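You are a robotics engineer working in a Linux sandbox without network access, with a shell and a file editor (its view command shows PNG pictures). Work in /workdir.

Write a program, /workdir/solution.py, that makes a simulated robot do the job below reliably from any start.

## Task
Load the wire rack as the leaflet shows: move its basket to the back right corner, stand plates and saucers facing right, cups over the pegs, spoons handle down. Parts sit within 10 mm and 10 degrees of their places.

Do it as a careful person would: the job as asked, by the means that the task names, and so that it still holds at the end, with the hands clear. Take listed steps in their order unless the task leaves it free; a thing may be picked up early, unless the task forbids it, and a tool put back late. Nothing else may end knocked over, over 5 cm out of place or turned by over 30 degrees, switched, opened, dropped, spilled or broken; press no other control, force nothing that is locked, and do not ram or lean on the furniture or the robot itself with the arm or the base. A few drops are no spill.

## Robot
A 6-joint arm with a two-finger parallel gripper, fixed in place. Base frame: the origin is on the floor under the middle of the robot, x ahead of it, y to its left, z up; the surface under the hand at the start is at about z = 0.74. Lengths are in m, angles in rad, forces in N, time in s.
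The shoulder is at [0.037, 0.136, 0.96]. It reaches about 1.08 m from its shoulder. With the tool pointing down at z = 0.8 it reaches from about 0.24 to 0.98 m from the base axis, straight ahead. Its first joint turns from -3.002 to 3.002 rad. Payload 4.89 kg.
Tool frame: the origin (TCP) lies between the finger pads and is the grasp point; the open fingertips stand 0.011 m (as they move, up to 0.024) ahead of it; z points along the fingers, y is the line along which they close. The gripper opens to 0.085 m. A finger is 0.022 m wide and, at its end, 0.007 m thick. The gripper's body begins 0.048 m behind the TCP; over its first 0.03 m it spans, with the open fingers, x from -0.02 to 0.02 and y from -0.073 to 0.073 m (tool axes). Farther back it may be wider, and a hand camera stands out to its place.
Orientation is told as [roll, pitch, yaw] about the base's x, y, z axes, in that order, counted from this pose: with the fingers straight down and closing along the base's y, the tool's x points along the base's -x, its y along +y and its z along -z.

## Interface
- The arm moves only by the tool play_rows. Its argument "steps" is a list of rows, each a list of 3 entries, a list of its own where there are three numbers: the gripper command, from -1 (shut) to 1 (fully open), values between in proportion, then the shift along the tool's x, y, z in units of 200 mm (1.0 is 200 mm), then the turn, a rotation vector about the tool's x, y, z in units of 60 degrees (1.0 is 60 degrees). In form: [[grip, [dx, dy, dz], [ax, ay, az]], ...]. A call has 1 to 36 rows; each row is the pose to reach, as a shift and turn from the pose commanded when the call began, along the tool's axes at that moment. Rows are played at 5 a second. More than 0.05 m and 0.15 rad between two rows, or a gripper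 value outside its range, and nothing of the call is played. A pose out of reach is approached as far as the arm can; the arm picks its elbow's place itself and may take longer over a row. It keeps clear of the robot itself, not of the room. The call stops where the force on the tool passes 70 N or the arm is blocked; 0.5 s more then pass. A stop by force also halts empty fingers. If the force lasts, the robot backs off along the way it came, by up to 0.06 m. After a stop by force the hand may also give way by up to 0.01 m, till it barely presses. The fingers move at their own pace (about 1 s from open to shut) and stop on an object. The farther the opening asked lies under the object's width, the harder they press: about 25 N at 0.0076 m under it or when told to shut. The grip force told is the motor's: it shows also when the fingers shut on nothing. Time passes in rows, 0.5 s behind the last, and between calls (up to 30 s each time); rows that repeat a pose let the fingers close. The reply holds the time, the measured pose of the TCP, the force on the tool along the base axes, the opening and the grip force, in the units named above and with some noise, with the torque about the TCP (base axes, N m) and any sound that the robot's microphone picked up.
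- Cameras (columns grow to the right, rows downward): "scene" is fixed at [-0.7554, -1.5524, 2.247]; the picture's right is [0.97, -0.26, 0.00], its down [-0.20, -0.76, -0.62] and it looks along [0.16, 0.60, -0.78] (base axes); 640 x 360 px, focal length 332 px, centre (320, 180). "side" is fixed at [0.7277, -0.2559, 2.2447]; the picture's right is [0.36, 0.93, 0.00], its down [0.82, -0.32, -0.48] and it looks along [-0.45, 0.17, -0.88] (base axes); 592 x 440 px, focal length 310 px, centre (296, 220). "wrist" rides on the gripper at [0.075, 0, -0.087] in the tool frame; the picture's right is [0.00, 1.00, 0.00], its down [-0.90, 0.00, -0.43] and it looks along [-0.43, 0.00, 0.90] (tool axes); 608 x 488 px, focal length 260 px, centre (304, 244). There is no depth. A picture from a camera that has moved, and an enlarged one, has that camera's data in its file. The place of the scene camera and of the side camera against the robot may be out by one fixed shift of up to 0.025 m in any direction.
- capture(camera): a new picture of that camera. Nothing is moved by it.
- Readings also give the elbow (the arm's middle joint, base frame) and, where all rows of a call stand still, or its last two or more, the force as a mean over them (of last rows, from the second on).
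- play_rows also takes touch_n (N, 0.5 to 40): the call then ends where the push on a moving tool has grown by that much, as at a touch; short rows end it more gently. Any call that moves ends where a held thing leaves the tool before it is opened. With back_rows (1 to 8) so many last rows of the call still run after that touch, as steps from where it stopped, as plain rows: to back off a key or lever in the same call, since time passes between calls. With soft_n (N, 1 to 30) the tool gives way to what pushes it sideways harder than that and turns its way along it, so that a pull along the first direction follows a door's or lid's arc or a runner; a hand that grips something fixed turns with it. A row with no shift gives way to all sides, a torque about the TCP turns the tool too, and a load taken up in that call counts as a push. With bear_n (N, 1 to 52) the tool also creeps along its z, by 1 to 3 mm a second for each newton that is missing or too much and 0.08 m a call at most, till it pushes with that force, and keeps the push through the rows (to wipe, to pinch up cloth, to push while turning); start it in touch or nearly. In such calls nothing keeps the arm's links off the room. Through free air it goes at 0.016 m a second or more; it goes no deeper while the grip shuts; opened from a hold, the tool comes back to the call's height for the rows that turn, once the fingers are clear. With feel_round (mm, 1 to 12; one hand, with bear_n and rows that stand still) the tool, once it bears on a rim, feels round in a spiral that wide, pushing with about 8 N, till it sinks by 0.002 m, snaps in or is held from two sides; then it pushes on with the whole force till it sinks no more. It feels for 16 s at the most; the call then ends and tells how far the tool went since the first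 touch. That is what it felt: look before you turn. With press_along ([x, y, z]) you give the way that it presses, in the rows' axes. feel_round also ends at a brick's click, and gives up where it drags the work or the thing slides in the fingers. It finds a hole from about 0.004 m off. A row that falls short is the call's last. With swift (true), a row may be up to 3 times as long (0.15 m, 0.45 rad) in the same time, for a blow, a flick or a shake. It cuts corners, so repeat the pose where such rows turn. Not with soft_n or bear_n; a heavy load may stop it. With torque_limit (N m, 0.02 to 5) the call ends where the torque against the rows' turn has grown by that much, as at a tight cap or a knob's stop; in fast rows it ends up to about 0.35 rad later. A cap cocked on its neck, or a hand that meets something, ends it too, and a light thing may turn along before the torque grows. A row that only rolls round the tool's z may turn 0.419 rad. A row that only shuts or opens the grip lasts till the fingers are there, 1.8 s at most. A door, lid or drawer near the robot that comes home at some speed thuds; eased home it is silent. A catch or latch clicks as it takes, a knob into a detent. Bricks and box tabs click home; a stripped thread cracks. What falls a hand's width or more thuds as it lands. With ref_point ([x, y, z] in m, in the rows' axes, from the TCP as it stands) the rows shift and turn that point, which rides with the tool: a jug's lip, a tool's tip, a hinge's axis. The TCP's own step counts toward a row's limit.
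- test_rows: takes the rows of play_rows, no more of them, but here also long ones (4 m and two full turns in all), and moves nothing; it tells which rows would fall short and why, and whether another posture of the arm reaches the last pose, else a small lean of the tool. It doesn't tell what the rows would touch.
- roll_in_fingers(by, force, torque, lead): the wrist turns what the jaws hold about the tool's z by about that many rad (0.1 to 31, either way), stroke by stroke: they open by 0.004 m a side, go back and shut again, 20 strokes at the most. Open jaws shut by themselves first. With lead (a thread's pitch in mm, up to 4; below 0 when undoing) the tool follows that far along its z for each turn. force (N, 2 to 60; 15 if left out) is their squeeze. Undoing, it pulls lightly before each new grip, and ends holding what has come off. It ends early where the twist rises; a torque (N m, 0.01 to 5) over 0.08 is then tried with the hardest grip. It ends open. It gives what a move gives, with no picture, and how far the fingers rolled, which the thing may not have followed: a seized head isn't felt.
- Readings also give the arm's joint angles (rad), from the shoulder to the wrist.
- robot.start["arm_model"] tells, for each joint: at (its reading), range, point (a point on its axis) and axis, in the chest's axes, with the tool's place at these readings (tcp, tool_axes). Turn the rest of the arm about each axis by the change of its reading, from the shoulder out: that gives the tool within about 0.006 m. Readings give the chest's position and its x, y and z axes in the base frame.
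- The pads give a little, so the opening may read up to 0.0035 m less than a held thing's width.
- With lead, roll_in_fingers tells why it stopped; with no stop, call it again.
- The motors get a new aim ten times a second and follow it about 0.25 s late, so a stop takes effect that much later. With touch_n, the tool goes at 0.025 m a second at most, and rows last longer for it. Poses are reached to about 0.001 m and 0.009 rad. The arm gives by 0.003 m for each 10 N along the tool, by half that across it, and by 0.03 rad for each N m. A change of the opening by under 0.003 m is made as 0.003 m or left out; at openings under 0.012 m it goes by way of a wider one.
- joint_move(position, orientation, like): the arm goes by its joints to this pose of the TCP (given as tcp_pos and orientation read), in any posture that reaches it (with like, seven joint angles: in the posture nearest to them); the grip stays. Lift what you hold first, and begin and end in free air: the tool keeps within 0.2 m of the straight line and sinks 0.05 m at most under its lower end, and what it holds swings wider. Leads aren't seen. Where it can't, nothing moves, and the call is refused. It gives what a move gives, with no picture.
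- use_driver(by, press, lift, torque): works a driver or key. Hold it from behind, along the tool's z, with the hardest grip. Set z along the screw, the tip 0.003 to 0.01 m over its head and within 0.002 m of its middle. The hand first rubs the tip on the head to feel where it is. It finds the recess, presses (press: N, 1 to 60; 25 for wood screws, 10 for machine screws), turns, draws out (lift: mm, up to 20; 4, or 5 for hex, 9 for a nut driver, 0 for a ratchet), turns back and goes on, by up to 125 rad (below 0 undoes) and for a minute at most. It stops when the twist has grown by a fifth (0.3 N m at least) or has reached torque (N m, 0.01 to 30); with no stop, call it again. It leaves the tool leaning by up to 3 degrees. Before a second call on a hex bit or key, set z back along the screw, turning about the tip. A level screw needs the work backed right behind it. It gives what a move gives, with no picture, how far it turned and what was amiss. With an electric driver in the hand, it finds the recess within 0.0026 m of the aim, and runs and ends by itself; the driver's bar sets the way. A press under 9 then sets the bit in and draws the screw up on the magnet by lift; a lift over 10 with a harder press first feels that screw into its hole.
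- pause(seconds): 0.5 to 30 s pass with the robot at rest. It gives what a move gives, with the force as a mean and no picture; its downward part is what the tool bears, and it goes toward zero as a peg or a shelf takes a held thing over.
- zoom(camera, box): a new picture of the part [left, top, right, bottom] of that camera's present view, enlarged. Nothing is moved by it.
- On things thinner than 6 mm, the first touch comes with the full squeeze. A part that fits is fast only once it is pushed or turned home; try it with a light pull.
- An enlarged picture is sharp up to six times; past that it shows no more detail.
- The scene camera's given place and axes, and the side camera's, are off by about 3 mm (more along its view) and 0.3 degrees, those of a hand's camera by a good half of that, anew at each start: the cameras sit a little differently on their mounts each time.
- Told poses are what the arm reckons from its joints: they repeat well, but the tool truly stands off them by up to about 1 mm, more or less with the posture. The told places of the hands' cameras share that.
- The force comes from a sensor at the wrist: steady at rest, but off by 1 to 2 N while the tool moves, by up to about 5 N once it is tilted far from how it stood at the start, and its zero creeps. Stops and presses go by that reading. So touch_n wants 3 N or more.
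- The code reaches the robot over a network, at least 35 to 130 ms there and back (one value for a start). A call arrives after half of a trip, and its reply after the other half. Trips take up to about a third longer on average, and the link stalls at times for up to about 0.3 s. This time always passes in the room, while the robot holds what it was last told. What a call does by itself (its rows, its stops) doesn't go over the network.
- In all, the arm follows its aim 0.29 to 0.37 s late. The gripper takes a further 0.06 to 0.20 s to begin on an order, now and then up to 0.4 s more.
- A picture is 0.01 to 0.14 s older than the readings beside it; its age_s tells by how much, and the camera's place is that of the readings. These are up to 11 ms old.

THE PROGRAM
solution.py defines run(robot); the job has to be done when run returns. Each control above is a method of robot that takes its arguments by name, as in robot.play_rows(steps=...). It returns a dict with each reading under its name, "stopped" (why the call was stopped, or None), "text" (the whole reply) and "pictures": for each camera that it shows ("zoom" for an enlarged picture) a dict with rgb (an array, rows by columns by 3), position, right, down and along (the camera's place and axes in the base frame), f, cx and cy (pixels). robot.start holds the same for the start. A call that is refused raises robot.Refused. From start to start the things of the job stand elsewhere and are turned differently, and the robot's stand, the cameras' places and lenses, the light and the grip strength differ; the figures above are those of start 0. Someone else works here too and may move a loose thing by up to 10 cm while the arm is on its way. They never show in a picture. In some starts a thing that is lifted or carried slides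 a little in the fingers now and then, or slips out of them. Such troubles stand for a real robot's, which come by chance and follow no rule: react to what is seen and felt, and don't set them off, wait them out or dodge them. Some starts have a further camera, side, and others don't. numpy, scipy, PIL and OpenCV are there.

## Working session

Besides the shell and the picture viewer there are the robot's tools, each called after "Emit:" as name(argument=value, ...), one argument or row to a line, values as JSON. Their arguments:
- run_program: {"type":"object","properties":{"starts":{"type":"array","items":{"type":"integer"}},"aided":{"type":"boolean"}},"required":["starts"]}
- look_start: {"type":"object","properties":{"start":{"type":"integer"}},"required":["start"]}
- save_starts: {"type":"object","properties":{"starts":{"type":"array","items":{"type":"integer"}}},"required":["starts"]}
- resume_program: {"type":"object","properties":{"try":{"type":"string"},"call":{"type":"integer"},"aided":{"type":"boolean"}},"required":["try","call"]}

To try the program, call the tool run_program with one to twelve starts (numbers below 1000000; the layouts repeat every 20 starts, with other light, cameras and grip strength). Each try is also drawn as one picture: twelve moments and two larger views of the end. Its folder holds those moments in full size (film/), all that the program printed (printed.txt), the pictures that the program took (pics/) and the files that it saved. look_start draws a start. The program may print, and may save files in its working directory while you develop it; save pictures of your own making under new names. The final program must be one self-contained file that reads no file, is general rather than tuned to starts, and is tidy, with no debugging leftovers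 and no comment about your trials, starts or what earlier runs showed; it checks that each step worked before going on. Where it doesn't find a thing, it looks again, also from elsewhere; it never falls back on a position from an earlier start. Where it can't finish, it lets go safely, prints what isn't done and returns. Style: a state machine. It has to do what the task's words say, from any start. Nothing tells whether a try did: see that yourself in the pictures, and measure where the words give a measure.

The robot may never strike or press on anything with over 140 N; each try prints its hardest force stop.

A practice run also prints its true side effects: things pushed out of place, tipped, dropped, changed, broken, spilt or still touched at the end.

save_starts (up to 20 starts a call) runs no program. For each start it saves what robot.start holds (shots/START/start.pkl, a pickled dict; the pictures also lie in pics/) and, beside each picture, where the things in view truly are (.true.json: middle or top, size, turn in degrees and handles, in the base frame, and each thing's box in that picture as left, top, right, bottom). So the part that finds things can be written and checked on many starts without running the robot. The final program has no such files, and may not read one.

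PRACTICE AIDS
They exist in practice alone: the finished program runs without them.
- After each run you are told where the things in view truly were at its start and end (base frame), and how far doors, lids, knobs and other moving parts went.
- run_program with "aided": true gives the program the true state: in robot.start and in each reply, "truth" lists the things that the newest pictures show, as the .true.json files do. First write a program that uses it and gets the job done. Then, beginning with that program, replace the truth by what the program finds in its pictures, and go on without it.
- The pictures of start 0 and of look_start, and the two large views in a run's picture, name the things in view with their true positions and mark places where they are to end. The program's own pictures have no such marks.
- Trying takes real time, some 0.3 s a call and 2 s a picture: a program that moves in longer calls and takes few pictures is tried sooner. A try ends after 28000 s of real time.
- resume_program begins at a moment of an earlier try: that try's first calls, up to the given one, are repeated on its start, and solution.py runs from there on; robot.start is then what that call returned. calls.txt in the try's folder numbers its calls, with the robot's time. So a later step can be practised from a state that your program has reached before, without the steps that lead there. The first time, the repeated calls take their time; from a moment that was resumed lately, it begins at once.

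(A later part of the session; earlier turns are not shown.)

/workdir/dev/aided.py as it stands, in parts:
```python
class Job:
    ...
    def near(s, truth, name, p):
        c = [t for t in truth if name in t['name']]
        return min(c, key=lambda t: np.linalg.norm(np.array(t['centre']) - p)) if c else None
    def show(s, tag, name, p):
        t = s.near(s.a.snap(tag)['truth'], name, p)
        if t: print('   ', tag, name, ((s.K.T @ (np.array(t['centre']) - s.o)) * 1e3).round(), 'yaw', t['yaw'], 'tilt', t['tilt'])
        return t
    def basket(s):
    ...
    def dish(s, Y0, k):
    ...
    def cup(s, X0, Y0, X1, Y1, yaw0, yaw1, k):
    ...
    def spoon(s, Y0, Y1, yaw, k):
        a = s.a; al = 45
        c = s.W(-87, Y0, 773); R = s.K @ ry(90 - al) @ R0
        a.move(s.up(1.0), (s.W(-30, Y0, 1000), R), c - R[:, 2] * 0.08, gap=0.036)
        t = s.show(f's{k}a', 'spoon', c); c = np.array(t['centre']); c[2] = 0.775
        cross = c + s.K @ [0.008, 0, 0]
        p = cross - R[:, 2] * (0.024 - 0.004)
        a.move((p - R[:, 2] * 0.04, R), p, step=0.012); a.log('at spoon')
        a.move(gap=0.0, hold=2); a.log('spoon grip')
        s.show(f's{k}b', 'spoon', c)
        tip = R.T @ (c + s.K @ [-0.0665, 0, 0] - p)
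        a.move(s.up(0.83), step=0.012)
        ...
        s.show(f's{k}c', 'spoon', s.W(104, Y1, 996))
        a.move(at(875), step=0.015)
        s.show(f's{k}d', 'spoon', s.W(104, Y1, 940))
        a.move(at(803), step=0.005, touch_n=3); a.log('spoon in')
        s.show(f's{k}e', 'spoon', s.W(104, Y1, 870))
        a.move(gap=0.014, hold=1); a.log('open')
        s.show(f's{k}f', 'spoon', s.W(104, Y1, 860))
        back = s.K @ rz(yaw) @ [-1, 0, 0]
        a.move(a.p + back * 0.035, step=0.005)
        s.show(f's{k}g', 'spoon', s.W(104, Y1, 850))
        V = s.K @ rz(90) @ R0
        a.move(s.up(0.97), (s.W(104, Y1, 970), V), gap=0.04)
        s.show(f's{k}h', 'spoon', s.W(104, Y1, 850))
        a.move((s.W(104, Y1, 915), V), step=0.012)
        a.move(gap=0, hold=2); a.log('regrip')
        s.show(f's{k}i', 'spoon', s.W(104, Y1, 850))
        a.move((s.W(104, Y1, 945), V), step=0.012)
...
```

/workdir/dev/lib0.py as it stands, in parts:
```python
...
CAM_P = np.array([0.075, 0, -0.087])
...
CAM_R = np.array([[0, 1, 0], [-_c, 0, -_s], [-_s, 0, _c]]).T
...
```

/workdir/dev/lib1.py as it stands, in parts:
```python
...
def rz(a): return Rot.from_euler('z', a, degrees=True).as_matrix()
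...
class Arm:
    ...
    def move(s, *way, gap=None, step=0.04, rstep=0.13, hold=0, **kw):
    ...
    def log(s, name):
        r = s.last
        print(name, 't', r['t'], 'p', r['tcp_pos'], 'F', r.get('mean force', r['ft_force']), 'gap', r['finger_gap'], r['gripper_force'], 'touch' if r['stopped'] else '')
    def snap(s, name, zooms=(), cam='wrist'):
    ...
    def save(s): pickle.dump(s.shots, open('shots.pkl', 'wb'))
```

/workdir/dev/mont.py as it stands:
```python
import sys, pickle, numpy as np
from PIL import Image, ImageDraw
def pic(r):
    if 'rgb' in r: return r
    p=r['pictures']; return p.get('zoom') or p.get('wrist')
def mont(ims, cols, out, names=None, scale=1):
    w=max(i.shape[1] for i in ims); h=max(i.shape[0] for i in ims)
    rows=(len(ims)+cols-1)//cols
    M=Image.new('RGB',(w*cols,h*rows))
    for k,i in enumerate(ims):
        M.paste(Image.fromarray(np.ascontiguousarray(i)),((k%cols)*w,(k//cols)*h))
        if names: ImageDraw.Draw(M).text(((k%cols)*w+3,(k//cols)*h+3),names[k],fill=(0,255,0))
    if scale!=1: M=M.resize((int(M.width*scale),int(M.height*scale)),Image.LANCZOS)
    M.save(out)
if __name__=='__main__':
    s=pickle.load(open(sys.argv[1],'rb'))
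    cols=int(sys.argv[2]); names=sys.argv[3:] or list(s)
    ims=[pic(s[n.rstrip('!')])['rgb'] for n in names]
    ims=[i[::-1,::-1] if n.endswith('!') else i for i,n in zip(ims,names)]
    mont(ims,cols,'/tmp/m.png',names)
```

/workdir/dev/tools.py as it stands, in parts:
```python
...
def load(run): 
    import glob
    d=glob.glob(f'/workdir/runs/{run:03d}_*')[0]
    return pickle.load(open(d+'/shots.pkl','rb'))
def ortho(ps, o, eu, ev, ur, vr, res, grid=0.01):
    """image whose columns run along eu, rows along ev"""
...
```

View /tmp/m.png

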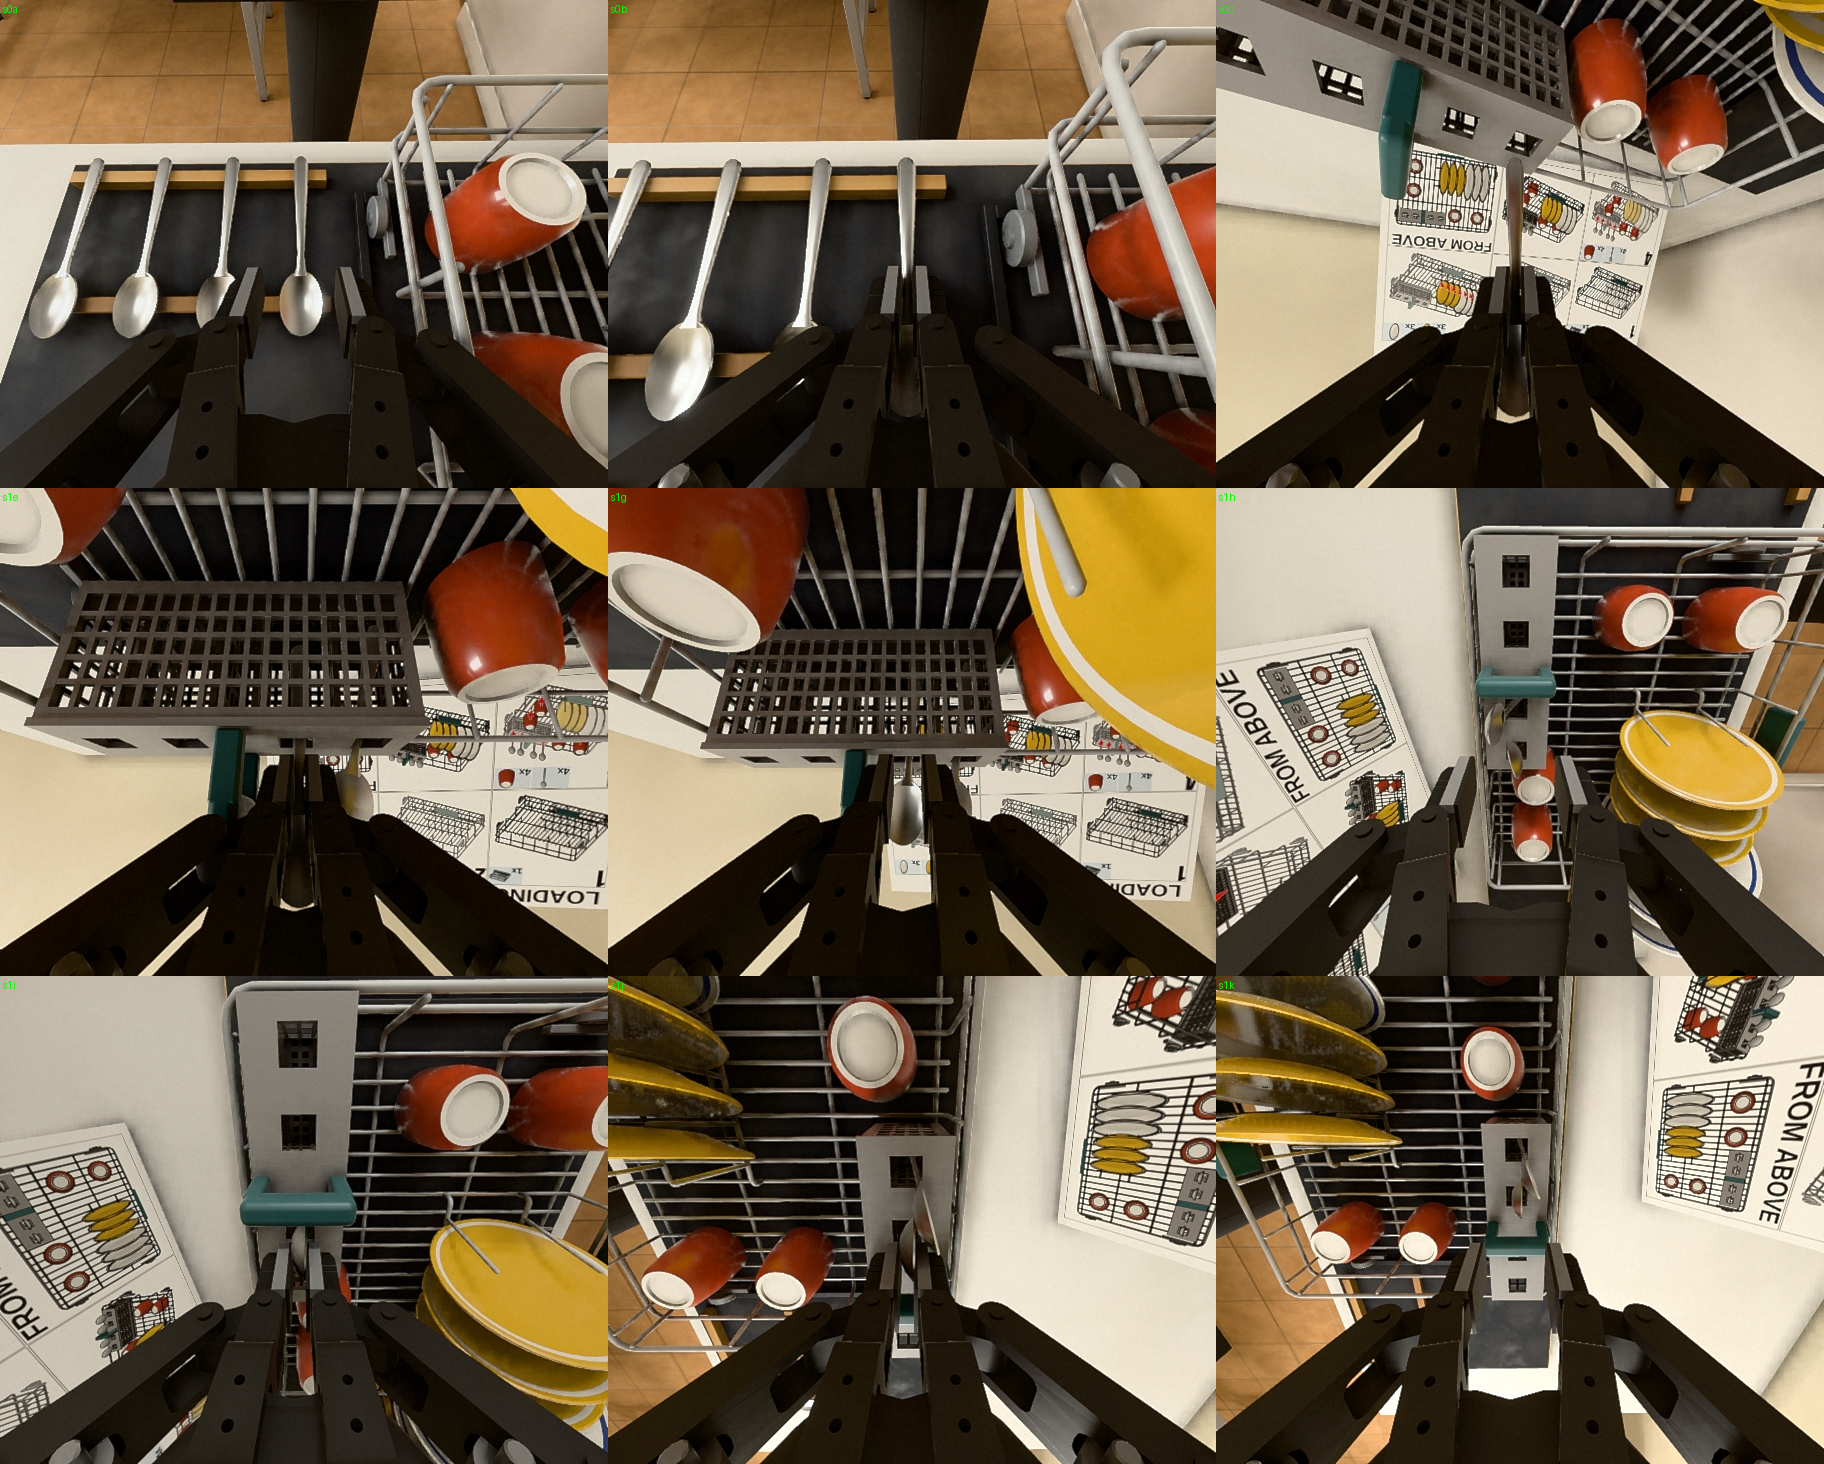

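```bash
cd /workdir
python3 - <<'EOF'
s=open('dev/aided.py').read()
s=s.replace("a = s.a; al = 45","a = s.a; al = 55").replace("gap=0.036)","gap=0.018)").replace("back * 0.035","back * 0.015")
s=s.replace("""        t = s.near(s.a.snap(tag)['truth'], name, p)
""","""        tr = s.a.snap(tag)['truth']; t = s.near(tr, name, p)
        for q in tr:
            if 'wire rack' in q['name']: s.o = np.array([*q['centre'][:2], 0]) + s.K @ [0.003, 0, 0]
""")
open('dev/aided.py','w').write(s)
EOF
cat dev/lib1.py dev/aided.py > solution.py; cat >> solution.py <<'EOF'
import sys
def run(robot):
    sys.stdout.flush()
    global print
    f = open('log.txt', 'w')
    def print(*a): f.write(' '.join(map(str, a)) + '\n'); f.flush()
    b = [t for t in robot.start['truth'] if 'basket' in t['name']][0]
    yaw = b['yaw'] + 90
    o = np.array(b['centre']) - rz(yaw) @ [-0.058, 0.057, 0]
    j = Job(robot, o, yaw)
    try:
        j.basket()
        for k, Y in enumerate([261, 296, 399, 224, 327, 362]): j.dish(Y, k)
        j.cup(30, -265, 85, 126, 0, 135, 0)
        j.cup(118, -265, 85, 36, 0, 90, 1)
        j.cup(30, -365, 5, -126, 0, 45, 2)
        j.cup(118, -365, -85, -126, 0, -45, 3)
        j.spoon(-396, -19, 25, 0)
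        j.spoon(-343, -57, 0, 1)
        j.spoon(-290, -113, 0, 2)
        j.spoon(-237, -151, 0, 3)
    except Exception as e:
        print('EXC', repr(e))
    j.a.save()
EOF
```

```text
(no output)
```

Emit:
run_program(
  starts=[1,2,3,4,5,6],
  aided=true,
)

```text
start 1: the program ran to its end; ended at 404 s after 269 calls; force stops 0; side effects: none; picture: runs/011_start1/film.png
truly, at the start (base frame, m): slotted basket middle [0.53, 0.142, 0.844], turned -90.0 degrees; tea plate middle [0.558, 0.346, 0.845], turned -90.0 degrees; tea plate middle [0.558, 0.484, 0.845], turned -90.0 degrees; tea plate middle [0.558, 0.381, 0.845], turned -90.0 degrees; small saucer middle [0.558, 0.309, 0.835], turned -90.0 degrees; small saucer middle [0.558, 0.447, 0.835], turned -90.0 degrees; small saucer middle [0.558, 0.412, 0.835], turned -90.0 degrees; demitasse cup middle [0.618, -0.18, 0.792], turned -90.0 degrees; coffee spoon middle [0.502, -0.152, 0.773], turned 0.0 degrees; demitasse cup middle [0.618, -0.28, 0.792], turned -90.0 degrees; coffee spoon middle [0.501, -0.205, 0.773], turned 0.0 degrees; demitasse cup middle [0.706, -0.18, 0.792], turned -90.0 degrees; coffee spoon middle [0.501, -0.258, 0.773], turned 0.0 degrees; demitasse cup middle [0.706, -0.28, 0.792], turned -90.0 degrees; coffee spoon middle [0.501, -0.311, 0.773], turned 0.0 degrees; small wire rack middle [0.585, 0.085, 0.814], turned -90.0 degrees
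truly, at the end (base frame, m): slotted basket middle [0.691, 0.002, 0.844], turned -90.0 degrees; tea plate middle [0.53, 0.233, 0.86], turned -90.0 degrees; tea plate middle [0.53, 0.171, 0.86], turned -89.0 degrees; tea plate middle [0.53, 0.202, 0.86], turned -90.0 degrees; small saucer middle [0.53, 0.137, 0.849], turned -91.0 degrees; small saucer middle [0.53, 0.076, 0.849], turned -88.0 degrees; small saucer middle [0.53, 0.106, 0.849], turned -88.0 degrees; demitasse cup middle [0.64, -0.201, 0.792], turned -94.0 degrees; coffee spoon middle [0.693, -0.067, 0.851], turned -92.0 degrees; demitasse cup middle [0.592, -0.039, 0.812], turned -45.0 degrees; coffee spoon middle [0.684, -0.023, 0.851], turned 143.0 degrees; demitasse cup middle [0.673, 0.122, 0.812], turned -1.0 degrees; coffee spoon middle [0.684, 0.029, 0.851], turned -144.0 degrees; demitasse cup middle [0.502, -0.039, 0.812], turned -135.0 degrees; coffee spoon middle [0.687, 0.074, 0.849], turned 118.0 degrees; small wire rack middle [0.585, 0.087, 0.814], turned -90.0 degrees

start 2: the program ran to its end; ended at 416 s after 269 calls; force stops 0; side effects: none; picture: runs/011_start2/film.png
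truly, at the start (base frame, m): slotted basket middle [0.63, 0.092, 0.844], turned -90.0 degrees; tea plate middle [0.658, 0.296, 0.845], turned -90.0 degrees; tea plate middle [0.658, 0.434, 0.845], turned -90.0 degrees; tea plate middle [0.658, 0.331, 0.845], turned -90.0 degrees; small saucer middle [0.658, 0.259, 0.835], turned -90.0 degrees; small saucer middle [0.658, 0.397, 0.835], turned -90.0 degrees; demitasse cup middle [0.718, -0.23, 0.792], turned -90.0 degrees; coffee spoon middle [0.602, -0.202, 0.773], turned 0.0 degrees; demitasse cup middle [0.718, -0.33, 0.792], turned -90.0 degrees; coffee spoon middle [0.602, -0.255, 0.773], turned 0.0 degrees; demitasse cup middle [0.806, -0.23, 0.792], turned -90.0 degrees; coffee spoon middle [0.602, -0.308, 0.773], turned 0.0 degrees; demitasse cup middle [0.806, -0.33, 0.792], turned -90.0 degrees; coffee spoon middle [0.602, -0.361, 0.773], turned 0.0 degrees
truly, at the end (base frame, m): slotted basket middle [0.795, -0.048, 0.844], turned -90.0 degrees; tea plate middle [0.63, 0.183, 0.86], turned -91.0 degrees; tea plate middle [0.63, 0.121, 0.86], turned -86.0 degrees; tea plate middle [0.63, 0.152, 0.86], turned -88.0 degrees; small saucer middle [0.63, 0.088, 0.849], turned -84.0 degrees; small saucer middle [0.63, 0.026, 0.849], turned -87.0 degrees; small saucer middle [0.63, 0.057, 0.849], turned -89.0 degrees; demitasse cup middle [0.773, 0.163, 0.812], turned 46.0 degrees; coffee spoon middle [0.793, -0.118, 0.851], turned -90.0 degrees; demitasse cup middle [0.693, -0.089, 0.812], turned -45.0 degrees; coffee spoon middle [0.787, -0.073, 0.851], turned 139.0 degrees; demitasse cup middle [0.773, 0.072, 0.812], turned 0.0 degrees; coffee spoon middle [0.787, -0.022, 0.851], turned -128.0 degrees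; demitasse cup middle [0.604, -0.089, 0.812], turned -135.0 degrees; coffee spoon middle [0.791, 0.016, 0.851], turned -125.0 degrees; small wire rack middle [0.685, 0.037, 0.814], turned -90.0 degrees

start 3: the program ran to its end; ended at 412 s after 269 calls; force stops 0; side effects: none; picture: runs/011_start3/film.png
truly, at the start (base frame, m): slotted basket middle [0.53, 0.292, 0.844], turned -90.0 degrees; tea plate middle [0.558, 0.496, 0.845], turned -90.0 degrees; tea plate middle [0.558, 0.634, 0.845], turned -90.0 degrees; tea plate middle [0.558, 0.531, 0.845], turned -90.0 degrees; small saucer middle [0.558, 0.459, 0.835], turned -90.0 degrees; small saucer middle [0.558, 0.597, 0.835], turned -90.0 degrees; small saucer middle [0.558, 0.562, 0.835], turned -90.0 degrees; demitasse cup middle [0.618, -0.03, 0.792], turned -90.0 degrees; coffee spoon middle [0.502, -0.002, 0.773], turned 0.0 degrees; demitasse cup middle [0.618, -0.13, 0.792], turned -90.0 degrees; coffee spoon middle [0.502, -0.055, 0.773], turned 0.0 degrees; demitasse cup middle [0.706, -0.03, 0.792], turned -90.0 degrees; coffee spoon middle [0.502, -0.108, 0.773], turned 0.0 degrees; demitasse cup middle [0.706, -0.13, 0.792], turned -90.0 degrees; coffee spoon middle [0.502, -0.161, 0.773], turned 0.0 degrees; small wire rack middle [0.585, 0.235, 0.814], turned -90.0 degrees
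truly, at the end (base frame, m): slotted basket middle [0.692, 0.153, 0.844], turned -90.0 degrees; tea plate middle [0.53, 0.383, 0.859], turned -91.0 degrees; tea plate middle [0.53, 0.321, 0.86], turned -95.0 degrees; tea plate middle [0.53, 0.352, 0.86], turned -92.0 degrees; small saucer middle [0.53, 0.289, 0.849], turned -87.0 degrees; small saucer middle [0.53, 0.226, 0.849], turned -88.0 degrees; small saucer middle [0.529, 0.256, 0.848], turned -92.0 degrees; demitasse cup middle [0.671, 0.364, 0.812], turned 48.0 degrees; coffee spoon middle [0.69, 0.09, 0.851], turned 100.0 degrees; demitasse cup middle [0.592, 0.112, 0.812], turned -43.0 degrees; coffee spoon middle [0.695, 0.122, 0.851], turned -66.0 degrees; demitasse cup middle [0.672, 0.273, 0.812], turned 0.0 degrees; coffee spoon middle [0.696, 0.182, 0.85], turned 61.0 degrees; demitasse cup middle [0.502, 0.112, 0.812], turned -135.0 degrees; coffee spoon middle [0.686, 0.217, 0.85], turned -131.0 degrees; small wire rack middle [0.585, 0.238, 0.814], turned -90.0 degrees

start 4: the program ran to its end; ended at 413 s after 269 calls; force stops 0; side effects: none; picture: runs/011_start4/film.png
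truly, at the start (base frame, m): slotted basket middle [0.53, 0.192, 0.844], turned -90.0 degrees; tea plate middle [0.558, 0.396, 0.845], turned -90.0 degrees; tea plate middle [0.558, 0.534, 0.845], turned -90.0 degrees; tea plate middle [0.558, 0.431, 0.845], turned -90.0 degrees; small saucer middle [0.558, 0.359, 0.835], turned -90.0 degrees; small saucer middle [0.558, 0.497, 0.835], turned -90.0 degrees; small saucer middle [0.558, 0.462, 0.835], turned -90.0 degrees; demitasse cup middle [0.618, -0.13, 0.792], turned -90.0 degrees; coffee spoon middle [0.502, -0.102, 0.773], turned 0.0 degrees; demitasse cup middle [0.618, -0.23, 0.792], turned -90.0 degrees; coffee spoon middle [0.502, -0.155, 0.773], turned 0.0 degrees; demitasse cup middle [0.706, -0.13, 0.792], turned -90.0 degrees; coffee spoon middle [0.502, -0.208, 0.773], turned 0.0 degrees; demitasse cup middle [0.706, -0.23, 0.792], turned -90.0 degrees; coffee spoon middle [0.502, -0.261, 0.773], turned 0.0 degrees; small wire rack middle [0.585, 0.135, 0.814], turned -90.0 degrees
truly, at the end (base frame, m): slotted basket middle [0.69, 0.053, 0.844], turned -90.0 degrees; tea plate middle [0.53, 0.283, 0.86], turned -89.0 degrees; tea plate middle [0.53, 0.221, 0.86], turned -90.0 degrees; tea plate middle [0.53, 0.252, 0.86], turned -93.0 degrees; small saucer middle [0.53, 0.188, 0.849], turned -88.0 degrees; small saucer middle [0.529, 0.126, 0.849], turned -90.0 degrees; small saucer middle [0.53, 0.157, 0.849], turned -86.0 degrees; demitasse cup middle [0.673, 0.262, 0.812], turned 47.0 degrees; coffee spoon middle [0.693, -0.018, 0.852], turned -91.0 degrees; demitasse cup middle [0.592, 0.01, 0.812], turned -45.0 degrees; coffee spoon middle [0.684, 0.022, 0.85], turned -126.0 degrees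; demitasse cup middle [0.673, 0.173, 0.812], turned 0.0 degrees; coffee spoon middle [0.683, 0.083, 0.85], turned 129.0 degrees; demitasse cup middle [0.502, 0.012, 0.812], turned -135.0 degrees; coffee spoon middle [0.692, 0.116, 0.851], turned -48.0 degrees; small wire rack middle [0.585, 0.137, 0.814], turned -90.0 degrees

start 5: the program ran to its end; ended at 399 s after 269 calls; force stops 0; side effects: none; picture: runs/011_start5/film.png
truly, at the start (base frame, m): slotted basket middle [0.63, 0.092, 0.844], turned -90.0 degrees; tea plate middle [0.658, 0.296, 0.845], turned -90.0 degrees; tea plate middle [0.658, 0.434, 0.845], turned -90.0 degrees; tea plate middle [0.658, 0.331, 0.845], turned -90.0 degrees; small saucer middle [0.658, 0.259, 0.835], turned -90.0 degrees; small saucer middle [0.658, 0.397, 0.835], turned -90.0 degrees; small saucer middle [0.658, 0.362, 0.835], turned -90.0 degrees; demitasse cup middle [0.718, -0.23, 0.792], turned -90.0 degrees; coffee spoon middle [0.602, -0.202, 0.773], turned 0.0 degrees; demitasse cup middle [0.718, -0.33, 0.792], turned -90.0 degrees; coffee spoon middle [0.601, -0.255, 0.773], turned 0.0 degrees; demitasse cup middle [0.806, -0.23, 0.792], turned -90.0 degrees; coffee spoon middle [0.601, -0.308, 0.773], turned 0.0 degrees; demitasse cup middle [0.806, -0.33, 0.792], turned -90.0 degrees
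truly, at the end (base frame, m): slotted basket middle [0.789, -0.048, 0.844], turned -90.0 degrees; tea plate middle [0.63, 0.183, 0.859], turned -88.0 degrees; tea plate middle [0.63, 0.121, 0.86], turned -87.0 degrees; tea plate middle [0.63, 0.152, 0.86], turned -86.0 degrees; small saucer middle [0.63, 0.087, 0.849], turned -89.0 degrees; small saucer middle [0.63, 0.025, 0.849], turned -86.0 degrees; small saucer middle [0.63, 0.056, 0.849], turned -85.0 degrees; demitasse cup middle [0.773, 0.162, 0.812], turned 45.0 degrees; coffee spoon middle [0.782, -0.118, 0.851], turned -147.0 degrees; demitasse cup middle [0.692, -0.089, 0.812], turned -45.0 degrees; coffee spoon middle [0.793, -0.081, 0.852], turned -93.0 degrees; demitasse cup middle [0.773, 0.072, 0.812], turned 0.0 degrees; coffee spoon middle [0.781, -0.024, 0.851], turned -175.0 degrees; demitasse cup middle [0.603, -0.088, 0.812], turned -135.0 degrees; coffee spoon middle [0.791, 0.015, 0.851], turned -48.0 degrees; small wire rack middle [0.685, 0.037, 0.814], turned -90.0 degrees

start 6: the program ran to its end; ended at 409 s after 269 calls; force stops 0; side effects: none; picture: runs/011_start6/film.png
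truly, at the start (base frame, m): slotted basket middle [0.239, 0.44, 0.844], turned -45.0 degrees; tea plate middle [0.115, 0.604, 0.845], turned -45.0 degrees; tea plate middle [0.017, 0.701, 0.845], turned -45.0 degrees; tea plate middle [0.09, 0.628, 0.845], turned -45.0 degrees; small saucer middle [0.141, 0.577, 0.835], turned -45.0 degrees; small saucer middle [0.043, 0.675, 0.835], turned -45.0 degrees; small saucer middle [0.068, 0.651, 0.835], turned -45.0 degrees; demitasse cup middle [0.529, 0.274, 0.792], turned -45.0 degrees; coffee spoon middle [0.427, 0.212, 0.773], turned 45.0 degrees; demitasse cup middle [0.6, 0.204, 0.792], turned -45.0 degrees; coffee spoon middle [0.464, 0.174, 0.773], turned 45.0 degrees; demitasse cup middle [0.591, 0.337, 0.792], turned -45.0 degrees; coffee spoon middle [0.502, 0.137, 0.773], turned 45.0 degrees; demitasse cup middle [0.662, 0.266, 0.792], turned -45.0 degrees; coffee spoon middle [0.539, 0.099, 0.773], turned 45.0 degrees; small wire rack middle [0.318, 0.439, 0.814], turned -45.0 degrees
truly, at the end (base frame, m): slotted basket middle [0.451, 0.458, 0.844], turned -44.0 degrees; tea plate middle [0.175, 0.503, 0.859], turned -43.0 degrees; tea plate middle [0.219, 0.46, 0.859], turned -43.0 degrees; tea plate middle [0.197, 0.481, 0.859], turned -43.0 degrees; small saucer middle [0.242, 0.437, 0.849], turned -42.0 degrees; small saucer middle [0.286, 0.393, 0.849], turned -43.0 degrees; small saucer middle [0.264, 0.414, 0.849], turned -45.0 degrees; demitasse cup middle [0.289, 0.591, 0.812], turned 90.0 degrees; coffee spoon middle [0.499, 0.418, 0.852], turned 45.0 degrees; demitasse cup middle [0.412, 0.354, 0.812], turned 0.0 degrees; coffee spoon middle [0.465, 0.434, 0.851], turned 179.0 degrees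; demitasse cup middle [0.352, 0.528, 0.812], turned 45.0 degrees; coffee spoon middle [0.431, 0.478, 0.852], turned -46.0 degrees; demitasse cup middle [0.347, 0.292, 0.812], turned -90.0 degrees; coffee spoon middle [0.4, 0.502, 0.85], turned 164.0 degrees; small wire rack middle [0.317, 0.44, 0.814], turned -45.0 degrees
```

```bash
cd /workdir; grep -A8 "c0a" runs/011_start1/log.txt; grep -E "s[0-3][fk]" runs/011_start[1-3]/log.txt | cut -c10-; grep -h -E "at spoon|STOP|EXC" runs/011_start[12]/log.txt; cat > /tmp/a.py <<'EOF'
import sys; sys.path.insert(0,'/workdir/dev')
from tools import *
# in-hand slides: tool-frame position of the held thing at successive snapshots
for st in range(1,7):
    s=pickle.load(open(f'/workdir/runs/011_start{st}/shots.pkl','rb'))
    out=[]
    def rel(k,name):
        r=s[k]; p=pic(r); Rc=np.array([p['right'],p['down'],p['along']]).T; R=Rc@CAM_R.T; t=p['position']-R@CAM_P
        c=[q for q in r['truth'] if name in q['name']]
        if not c: return np.full(3,np.nan)
        q=min(c,key=lambda q:np.linalg.norm(q['centre']-t-R[:,2]*.05))
        return R.T@(q['centre']-t)*1e3
    for k in range(6): n='plate' if k<3 else 'saucer'; out.append((f'd{k}',rel(f'd{k}c',n)-rel(f'd{k}b',n)))
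    for k in range(4): out.append((f'c{k}',rel(f'c{k}c','cup')-rel(f'c{k}b','cup')))
    for k in range(4): out.append((f's{k}',rel(f's{k}d','spoon')-rel(f's{k}b','spoon')))
    print(st,[(k,v.round()) for k,v in out if not np.linalg.norm(v)<2], 'basket', rel('b1','basket').round())
EOF
python3 /tmp/a.py
```

```text
    c0a cup [  30. -265.  792.] yaw -90.0 tilt 0
at cup t 146.9 p [0.6187, -0.1815, 0.8108] F [0.1, -2.9, 4.7] gap 0.0751 2.9 
cup grip t 153.0 p [0.6184, -0.1807, 0.81] F [-0.32, -0.97, 5.89] gap 0.0348 11.7 
    c0b cup [  52. -284.  794.] yaw -94.0 tilt 5
STOP stopped in row 3: the held thing left the tool; the commanded pose is now the measured one
    c0c cup [ 118. -265.  792.] yaw -90.0 tilt 0
cup down t 163.4 p [0.6724, 0.2102, 0.8429] F [0.6, 0.5, 1.3] gap 0.0356 8.4 touch
    c0d cup [ 118. -265.  792.] yaw -90.0 tilt 0
open t 164.8 p [0.6724, 0.2102, 0.8429] F [0.09, 0.42, 0.41] gap 0.0624 0.1 
start1/log.txt:    s0f spoon [109. -21. 855.] yaw 38.0 tilt 74
start1/log.txt:    s0k spoon [105. -20. 851.] yaw -91.0 tilt 90
start1/log.txt:    s1f spoon [114. -54. 850.] yaw 52.0 tilt 83
start1/log.txt:    s1k spoon [104. -58. 852.] yaw -94.0 tilt 89
start1/log.txt:    s2f spoon [ 111. -115.  850.] yaw -48.0 tilt 78
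start1/log.txt:    s2k spoon [ 103. -116.  852.] yaw 164.0 tilt 90
start1/log.txt:    s3f spoon [ 110. -154.  851.] yaw 23.0 tilt 79
start1/log.txt:    s3k spoon [ 105. -154.  851.] yaw -92.0 tilt 89
start2/log.txt:    s0f spoon [110. -19. 850.] yaw 56.0 tilt 79
start2/log.txt:    s0k spoon [ 98. -22. 851.] yaw -115.0 tilt 84
start2/log.txt:    s1f spoon [113. -52. 851.] yaw 34.0 tilt 79
start2/log.txt:    s1k spoon [104. -61. 852.] yaw -94.0 tilt 89
start2/log.txt:    s2f spoon [ 113. -111.  851.] yaw -26.0 tilt 79
start2/log.txt:    s2k spoon [ 100. -109.  851.] yaw 139.0 tilt 83
start2/log.txt:    s3f spoon [ 114. -153.  851.] yaw 19.0 tilt 79
start2/log.txt:    s3k spoon [ 105. -155.  851.] yaw -90.0 tilt 90
start3/log.txt:    s0f spoon [110. -16. 849.] yaw 53.0 tilt 79
start3/log.txt:    s0k spoon [ 97. -22. 851.] yaw -121.0 tilt 82
start3/log.txt:    s1f spoon [107. -55. 850.] yaw 68.0 tilt 106
start3/log.txt:    s1k spoon [100. -55. 850.] yaw 80.0 tilt 106
start3/log.txt:    s2f spoon [ 110. -112.  850.] yaw 44.0 tilt 79
start3/log.txt:    s2k spoon [ 103. -114.  851.] yaw -92.0 tilt 89
start3/log.txt:    s3f spoon [ 110. -153.  849.] yaw -52.0 tilt 79
start3/log.txt:    s3k spoon [ 102. -148.  851.] yaw 100.0 tilt 88
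STOP stopped in row 3: the held thing left the tool; the commanded pose is now the measured one
at spoon t 237.4 p [0.5213, -0.3106, 0.7909] F [1.2, -0.4, 0.2] gap 0.0185 0.0 
at spoon t 281.1 p [0.5217, -0.2584, 0.7917] F [1.9, -0.6, -0.3] gap 0.0179 0.0 
at spoon t 323.8 p [0.5212, -0.2049, 0.792] F [1.5, -1.1, -0.7] gap 0.0179 0.0 
at spoon t 366.2 p [0.5262, -0.1562, 0.7994] F [7.5, -12.4, 18.5] gap 0.0192 4.4 
at spoon t 246.0 p [0.6217, -0.361, 0.7922] F [1.0, -0.3, -1.5] gap 0.0176 0.0 
at spoon t 289.2 p [0.6215, -0.3081, 0.7921] F [0.8, -0.7, -1.5] gap 0.0181 0.0 
at spoon t 333.3 p [0.6214, -0.2555, 0.7917] F [0.5, -0.3, -1.2] gap 0.0181 0.1 
at spoon t 377.5 p [0.6237, -0.2067, 0.7946] F [1.1, -7.2, 1.6] gap 0.0181 0.3 
1 [('d0', array([ -0., -34.,  -3.])), ('d2', array([-1.,  1.,  2.])), ('d4', array([  0., -34.,  -5.])), ('d5', array([-1.,  0.,  7.])), ('c0', array([320., 273.,  91.])), ('s2', array([2., 0., 1.]))] basket [ 1. -1. 53.]
2 [('d0', array([ -0., -34.,  -3.])), ('d4', array([  0., -33.,  -5.])), ('c3', array([ 0., -0.,  4.]))] basket [-0.  0. 52.]
3 [('d0', array([  0., -34.,  -3.])), ('c0', array([-2., -1.,  6.])), ('c2', array([-1.,  0.,  4.])), ('c3', array([ 1., -2.,  1.]))] basket [ 1.  1. 52.]
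4 [('d0', array([  0., -34.,  -3.])), ('d4', array([  1., -34.,  -4.])), ('c0', array([ 0., -1.,  5.])), ('s1', array([ 3., -0.,  3.]))] basket [ 0. -0. 52.]
5 [('d0', array([ -0., -35.,  -3.]))] basket [ 0.  0. 52.]
6 [('c0', array([-2., -3.,  0.]))] basket [-1.  2. 53.]
```

```bash
cd /workdir
cat dev/lib1.py > solution.py; cat >> solution.py <<'EOF'
def run(robot):
    a = Arm(robot)
    S = robot.start['pictures']['side']
    d = np.array([0.55, -0.1, 1.55]) - S['position']; d /= np.linalg.norm(d)
    z = np.array([1.0, 0.3, 0]); z -= d * (z @ d); z /= np.linalg.norm(z)
    p = np.array([0.62, -0.08, 1.55])
    R1 = np.array([d, np.cross(z, d), z]).T
    r = a.move([0.5, 0.1, 1.3], (p, R1), gap=0.018, hold=3)
    print(r.get('truth'))
    for name, R, g in [('a', R1, 0.018), ('b', R1, 0.066), ('c', R1 @ rz(90), 0.066), ('d', R1 @ rz(90), 0.018)]:
        a.move((p, R), gap=g, hold=3); a.log(name)
        a.snap(name, [(p - a.R[:, 2] * 0.07, 4)], cam='side')
        a.shots[name + '_0']['tool'] = (a.p, a.R)
    r = a.move(gap=0.085); print(len(r.get('truth')))
    a.save()
EOF
```

```text
(no output)
```

Emit:
run_program(
  starts=[0],
  aided=true,
)

```text
start 0: the program ran to its end; ended at 16 s after 14 calls; force stops 0; side effects: none; picture: runs/012_start0/film.png
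truly, at the start (base frame, m): slotted basket middle [0.53, 0.242, 0.844], turned -90.0 degrees; tea plate middle [0.558, 0.446, 0.845], turned -90.0 degrees; tea plate middle [0.558, 0.584, 0.845], turned -90.0 degrees; tea plate middle [0.558, 0.481, 0.845], turned -90.0 degrees; small saucer middle [0.558, 0.409, 0.835], turned -90.0 degrees; small saucer middle [0.558, 0.547, 0.835], turned -90.0 degrees; small saucer middle [0.558, 0.512, 0.835], turned -90.0 degrees; demitasse cup middle [0.618, -0.08, 0.792], turned -90.0 degrees; coffee spoon middle [0.502, -0.052, 0.773], turned 0.0 degrees; demitasse cup middle [0.618, -0.18, 0.792], turned -90.0 degrees; coffee spoon middle [0.501, -0.105, 0.773], turned 0.0 degrees; demitasse cup middle [0.706, -0.08, 0.792], turned -90.0 degrees; coffee spoon middle [0.501, -0.158, 0.773], turned 0.0 degrees; demitasse cup middle [0.706, -0.18, 0.792], turned -90.0 degrees; coffee spoon middle [0.501, -0.211, 0.773], turned 0.0 degrees; small wire rack middle [0.585, 0.185, 0.814], turned -90.0 degrees
truly, at the end (base frame, m): slotted basket middle [0.53, 0.242, 0.844], turned -90.0 degrees; tea plate middle [0.558, 0.446, 0.845], turned -90.0 degrees; tea plate middle [0.558, 0.584, 0.845], turned -90.0 degrees; tea plate middle [0.558, 0.481, 0.845], turned -90.0 degrees; small saucer middle [0.558, 0.409, 0.835], turned -90.0 degrees; small saucer middle [0.558, 0.547, 0.835], turned -90.0 degrees; small saucer middle [0.558, 0.512, 0.835], turned -90.0 degrees; demitasse cup middle [0.618, -0.08, 0.792], turned -90.0 degrees; coffee spoon middle [0.502, -0.052, 0.773], turned 0.0 degrees; demitasse cup middle [0.618, -0.18, 0.792], turned -90.0 degrees; coffee spoon middle [0.501, -0.105, 0.773], turned 0.0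 degrees; demitasse cup middle [0.706, -0.08, 0.792], turned -90.0 degrees; coffee spoon middle [0.501, -0.158, 0.773], turned 0.0 degrees; demitasse cup middle [0.706, -0.18, 0.792], turned -90.0 degrees; coffee spoon middle [0.501, -0.211, 0.773], turned 0.0 degrees
[{'name': 'slotted basket', 'centre': [0.53, 0.242, 0.844], 'size': [0.17, 0.052, 0.124], 'yaw': -90.0, 'tilt': 0, 'foot_top_z': [0.782, 0.906]}, {'name': 'tea plate', 'centre': [0.558, 0.446, 0.845], 'size': [0.15, 0.15, 0.015], 'yaw': -90.0, 'tilt': 74, 'foot_top_z': [0.771, 0.92]}, {'name': 'tea plate', 'centre': [0.558, 0.584, 0.845], 'size': [0.15, 0.15, 0.015], 'yaw': -90.0, 'tilt': 74, 'foot_top_z': [0.771, 0.92]}, {'name': 'tea plate', 'centre': [0.558, 0.481, 0.845], 'size': [0.15, 0.15, 0.015], 'yaw': -90.0, 'tilt': 74, 'foot_top_z': [0.771, 0.92]}, {'name': 'small saucer', 'centre': [0.558, 0.409, 0.835], 'size': [0.13, 0.13, 0.015], 'yaw': -90.0, 'tilt': 75, 'foot_top_z': [0.77, 0.899]}, {'name': 'small saucer', 'centre': [0.558, 0.547, 0.835], 'size': [0.13, 0.13, 0.015], 'yaw': -90.0, 'tilt': 75, 'foot_top_z': [0.77, 0.899]}, {'name': 'small saucer', 'centre': [0.558, 0.512, 0.835], 'size': [0.13, 0.13, 0.015], 'yaw': -90.0, 'tilt': 75, 'foot_top_z': [0.77, 0.899]}, {'name': 'demitasse cup', 'centre': [0.618, -0.08, 0.792], 'size': [0.056, 0.056, 0.06], 'yaw': -90.0, 'tilt': 0, 'foot_top_z': [0.762, 0.822]}, {'name': 'coffee spoon', 'centre': [0.502, -0.052, 0.773], 'size': [0.133, 0.027, 0.007], 'yaw': 0.0, 'tilt': 0, 'foot_top_z': [0.77, 0.777]}, {'name': 'demitasse cup', 'centre': [0.618, -0.18, 0.792], 'size': [0.056, 0.056, 0.06], 'yaw': -90.0, 'tilt': 0, 'foot_top_z': [0.762, 0.822]}, {'name': 'coffee spoon', 'centre': [0.501, -0.105, 0.773], 'size': [0.133, 0.027, 0.007], 'yaw': 0.0, 'tilt':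 0, 'foot_top_z': [0.77, 0.777]}, {'name': 'demitasse cup', 'centre': [0.706, -0.08, 0.792], 'size': [0.056, 0.056, 0.06], 'yaw': -90.0, 'tilt': 0, 'foot_top_z': [0.762, 0.822]}, {'name': 'coffee spoon', 'centre': [0.501, -0.158, 0.773], 'size': [0.133, 0.027, 0.007], 'yaw': 0.0, 'tilt': 0, 'foot_top_z': [0.77, 0.777]}, {'name': 'demitasse cup', 'centre': [0.706, -0.18, 0.792], 'size': [0.056, 0.056, 0.06], 'yaw': -90.0, 'tilt': 0, 'foot_top_z': [0.762, 0.822]}, {'name': 'coffee spoon', 'centre': [0.501, -0.211, 0.773], 'size': [0.133, 0.027, 0.007], 'yaw': 0.0, 'tilt': 0, 'foot_top_z': [0.77, 0.777]}]
a t 6.3 p [0.6203, -0.0801, 1.5505] F [-1.68, 1.36, 0.85] gap 0.018 0.0 
b t 8.1 p [0.6195, -0.0802, 1.5489] F [-0.78, 1.33, 1.1] gap 0.0661 0.0 
c t 12.2 p [0.6199, -0.0797, 1.55] F [-1.41, 1.34, 0.67] gap 0.0661 0.0 
d t 13.9 p [0.6205, -0.0799, 1.5502] F [-0.68, 1.15, 1.11] gap 0.0184 0.1 
15
```

```bash
cd /workdir; cat > /tmp/a.py <<'EOF'
import sys; sys.path.insert(0,'/workdir/dev')
from tools import *
s=load(12)
ims=[]
for n in 'abc':
    r=s[n+'_0']; p,R=r['tool']; P=dict(pic(r)); P['rgb']=(255*(P['rgb']/255.)**.55).astype('u1')
    ims.append(ortho([P],p,R[:,1] if n in 'ab' else R[:,0],R[:,2],(-.11,.13),(-.2,.045),.0004))
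mont(ims,3,'/tmp/m.png')
EOF
python3 /tmp/a.py
```

```text
(no output)
```

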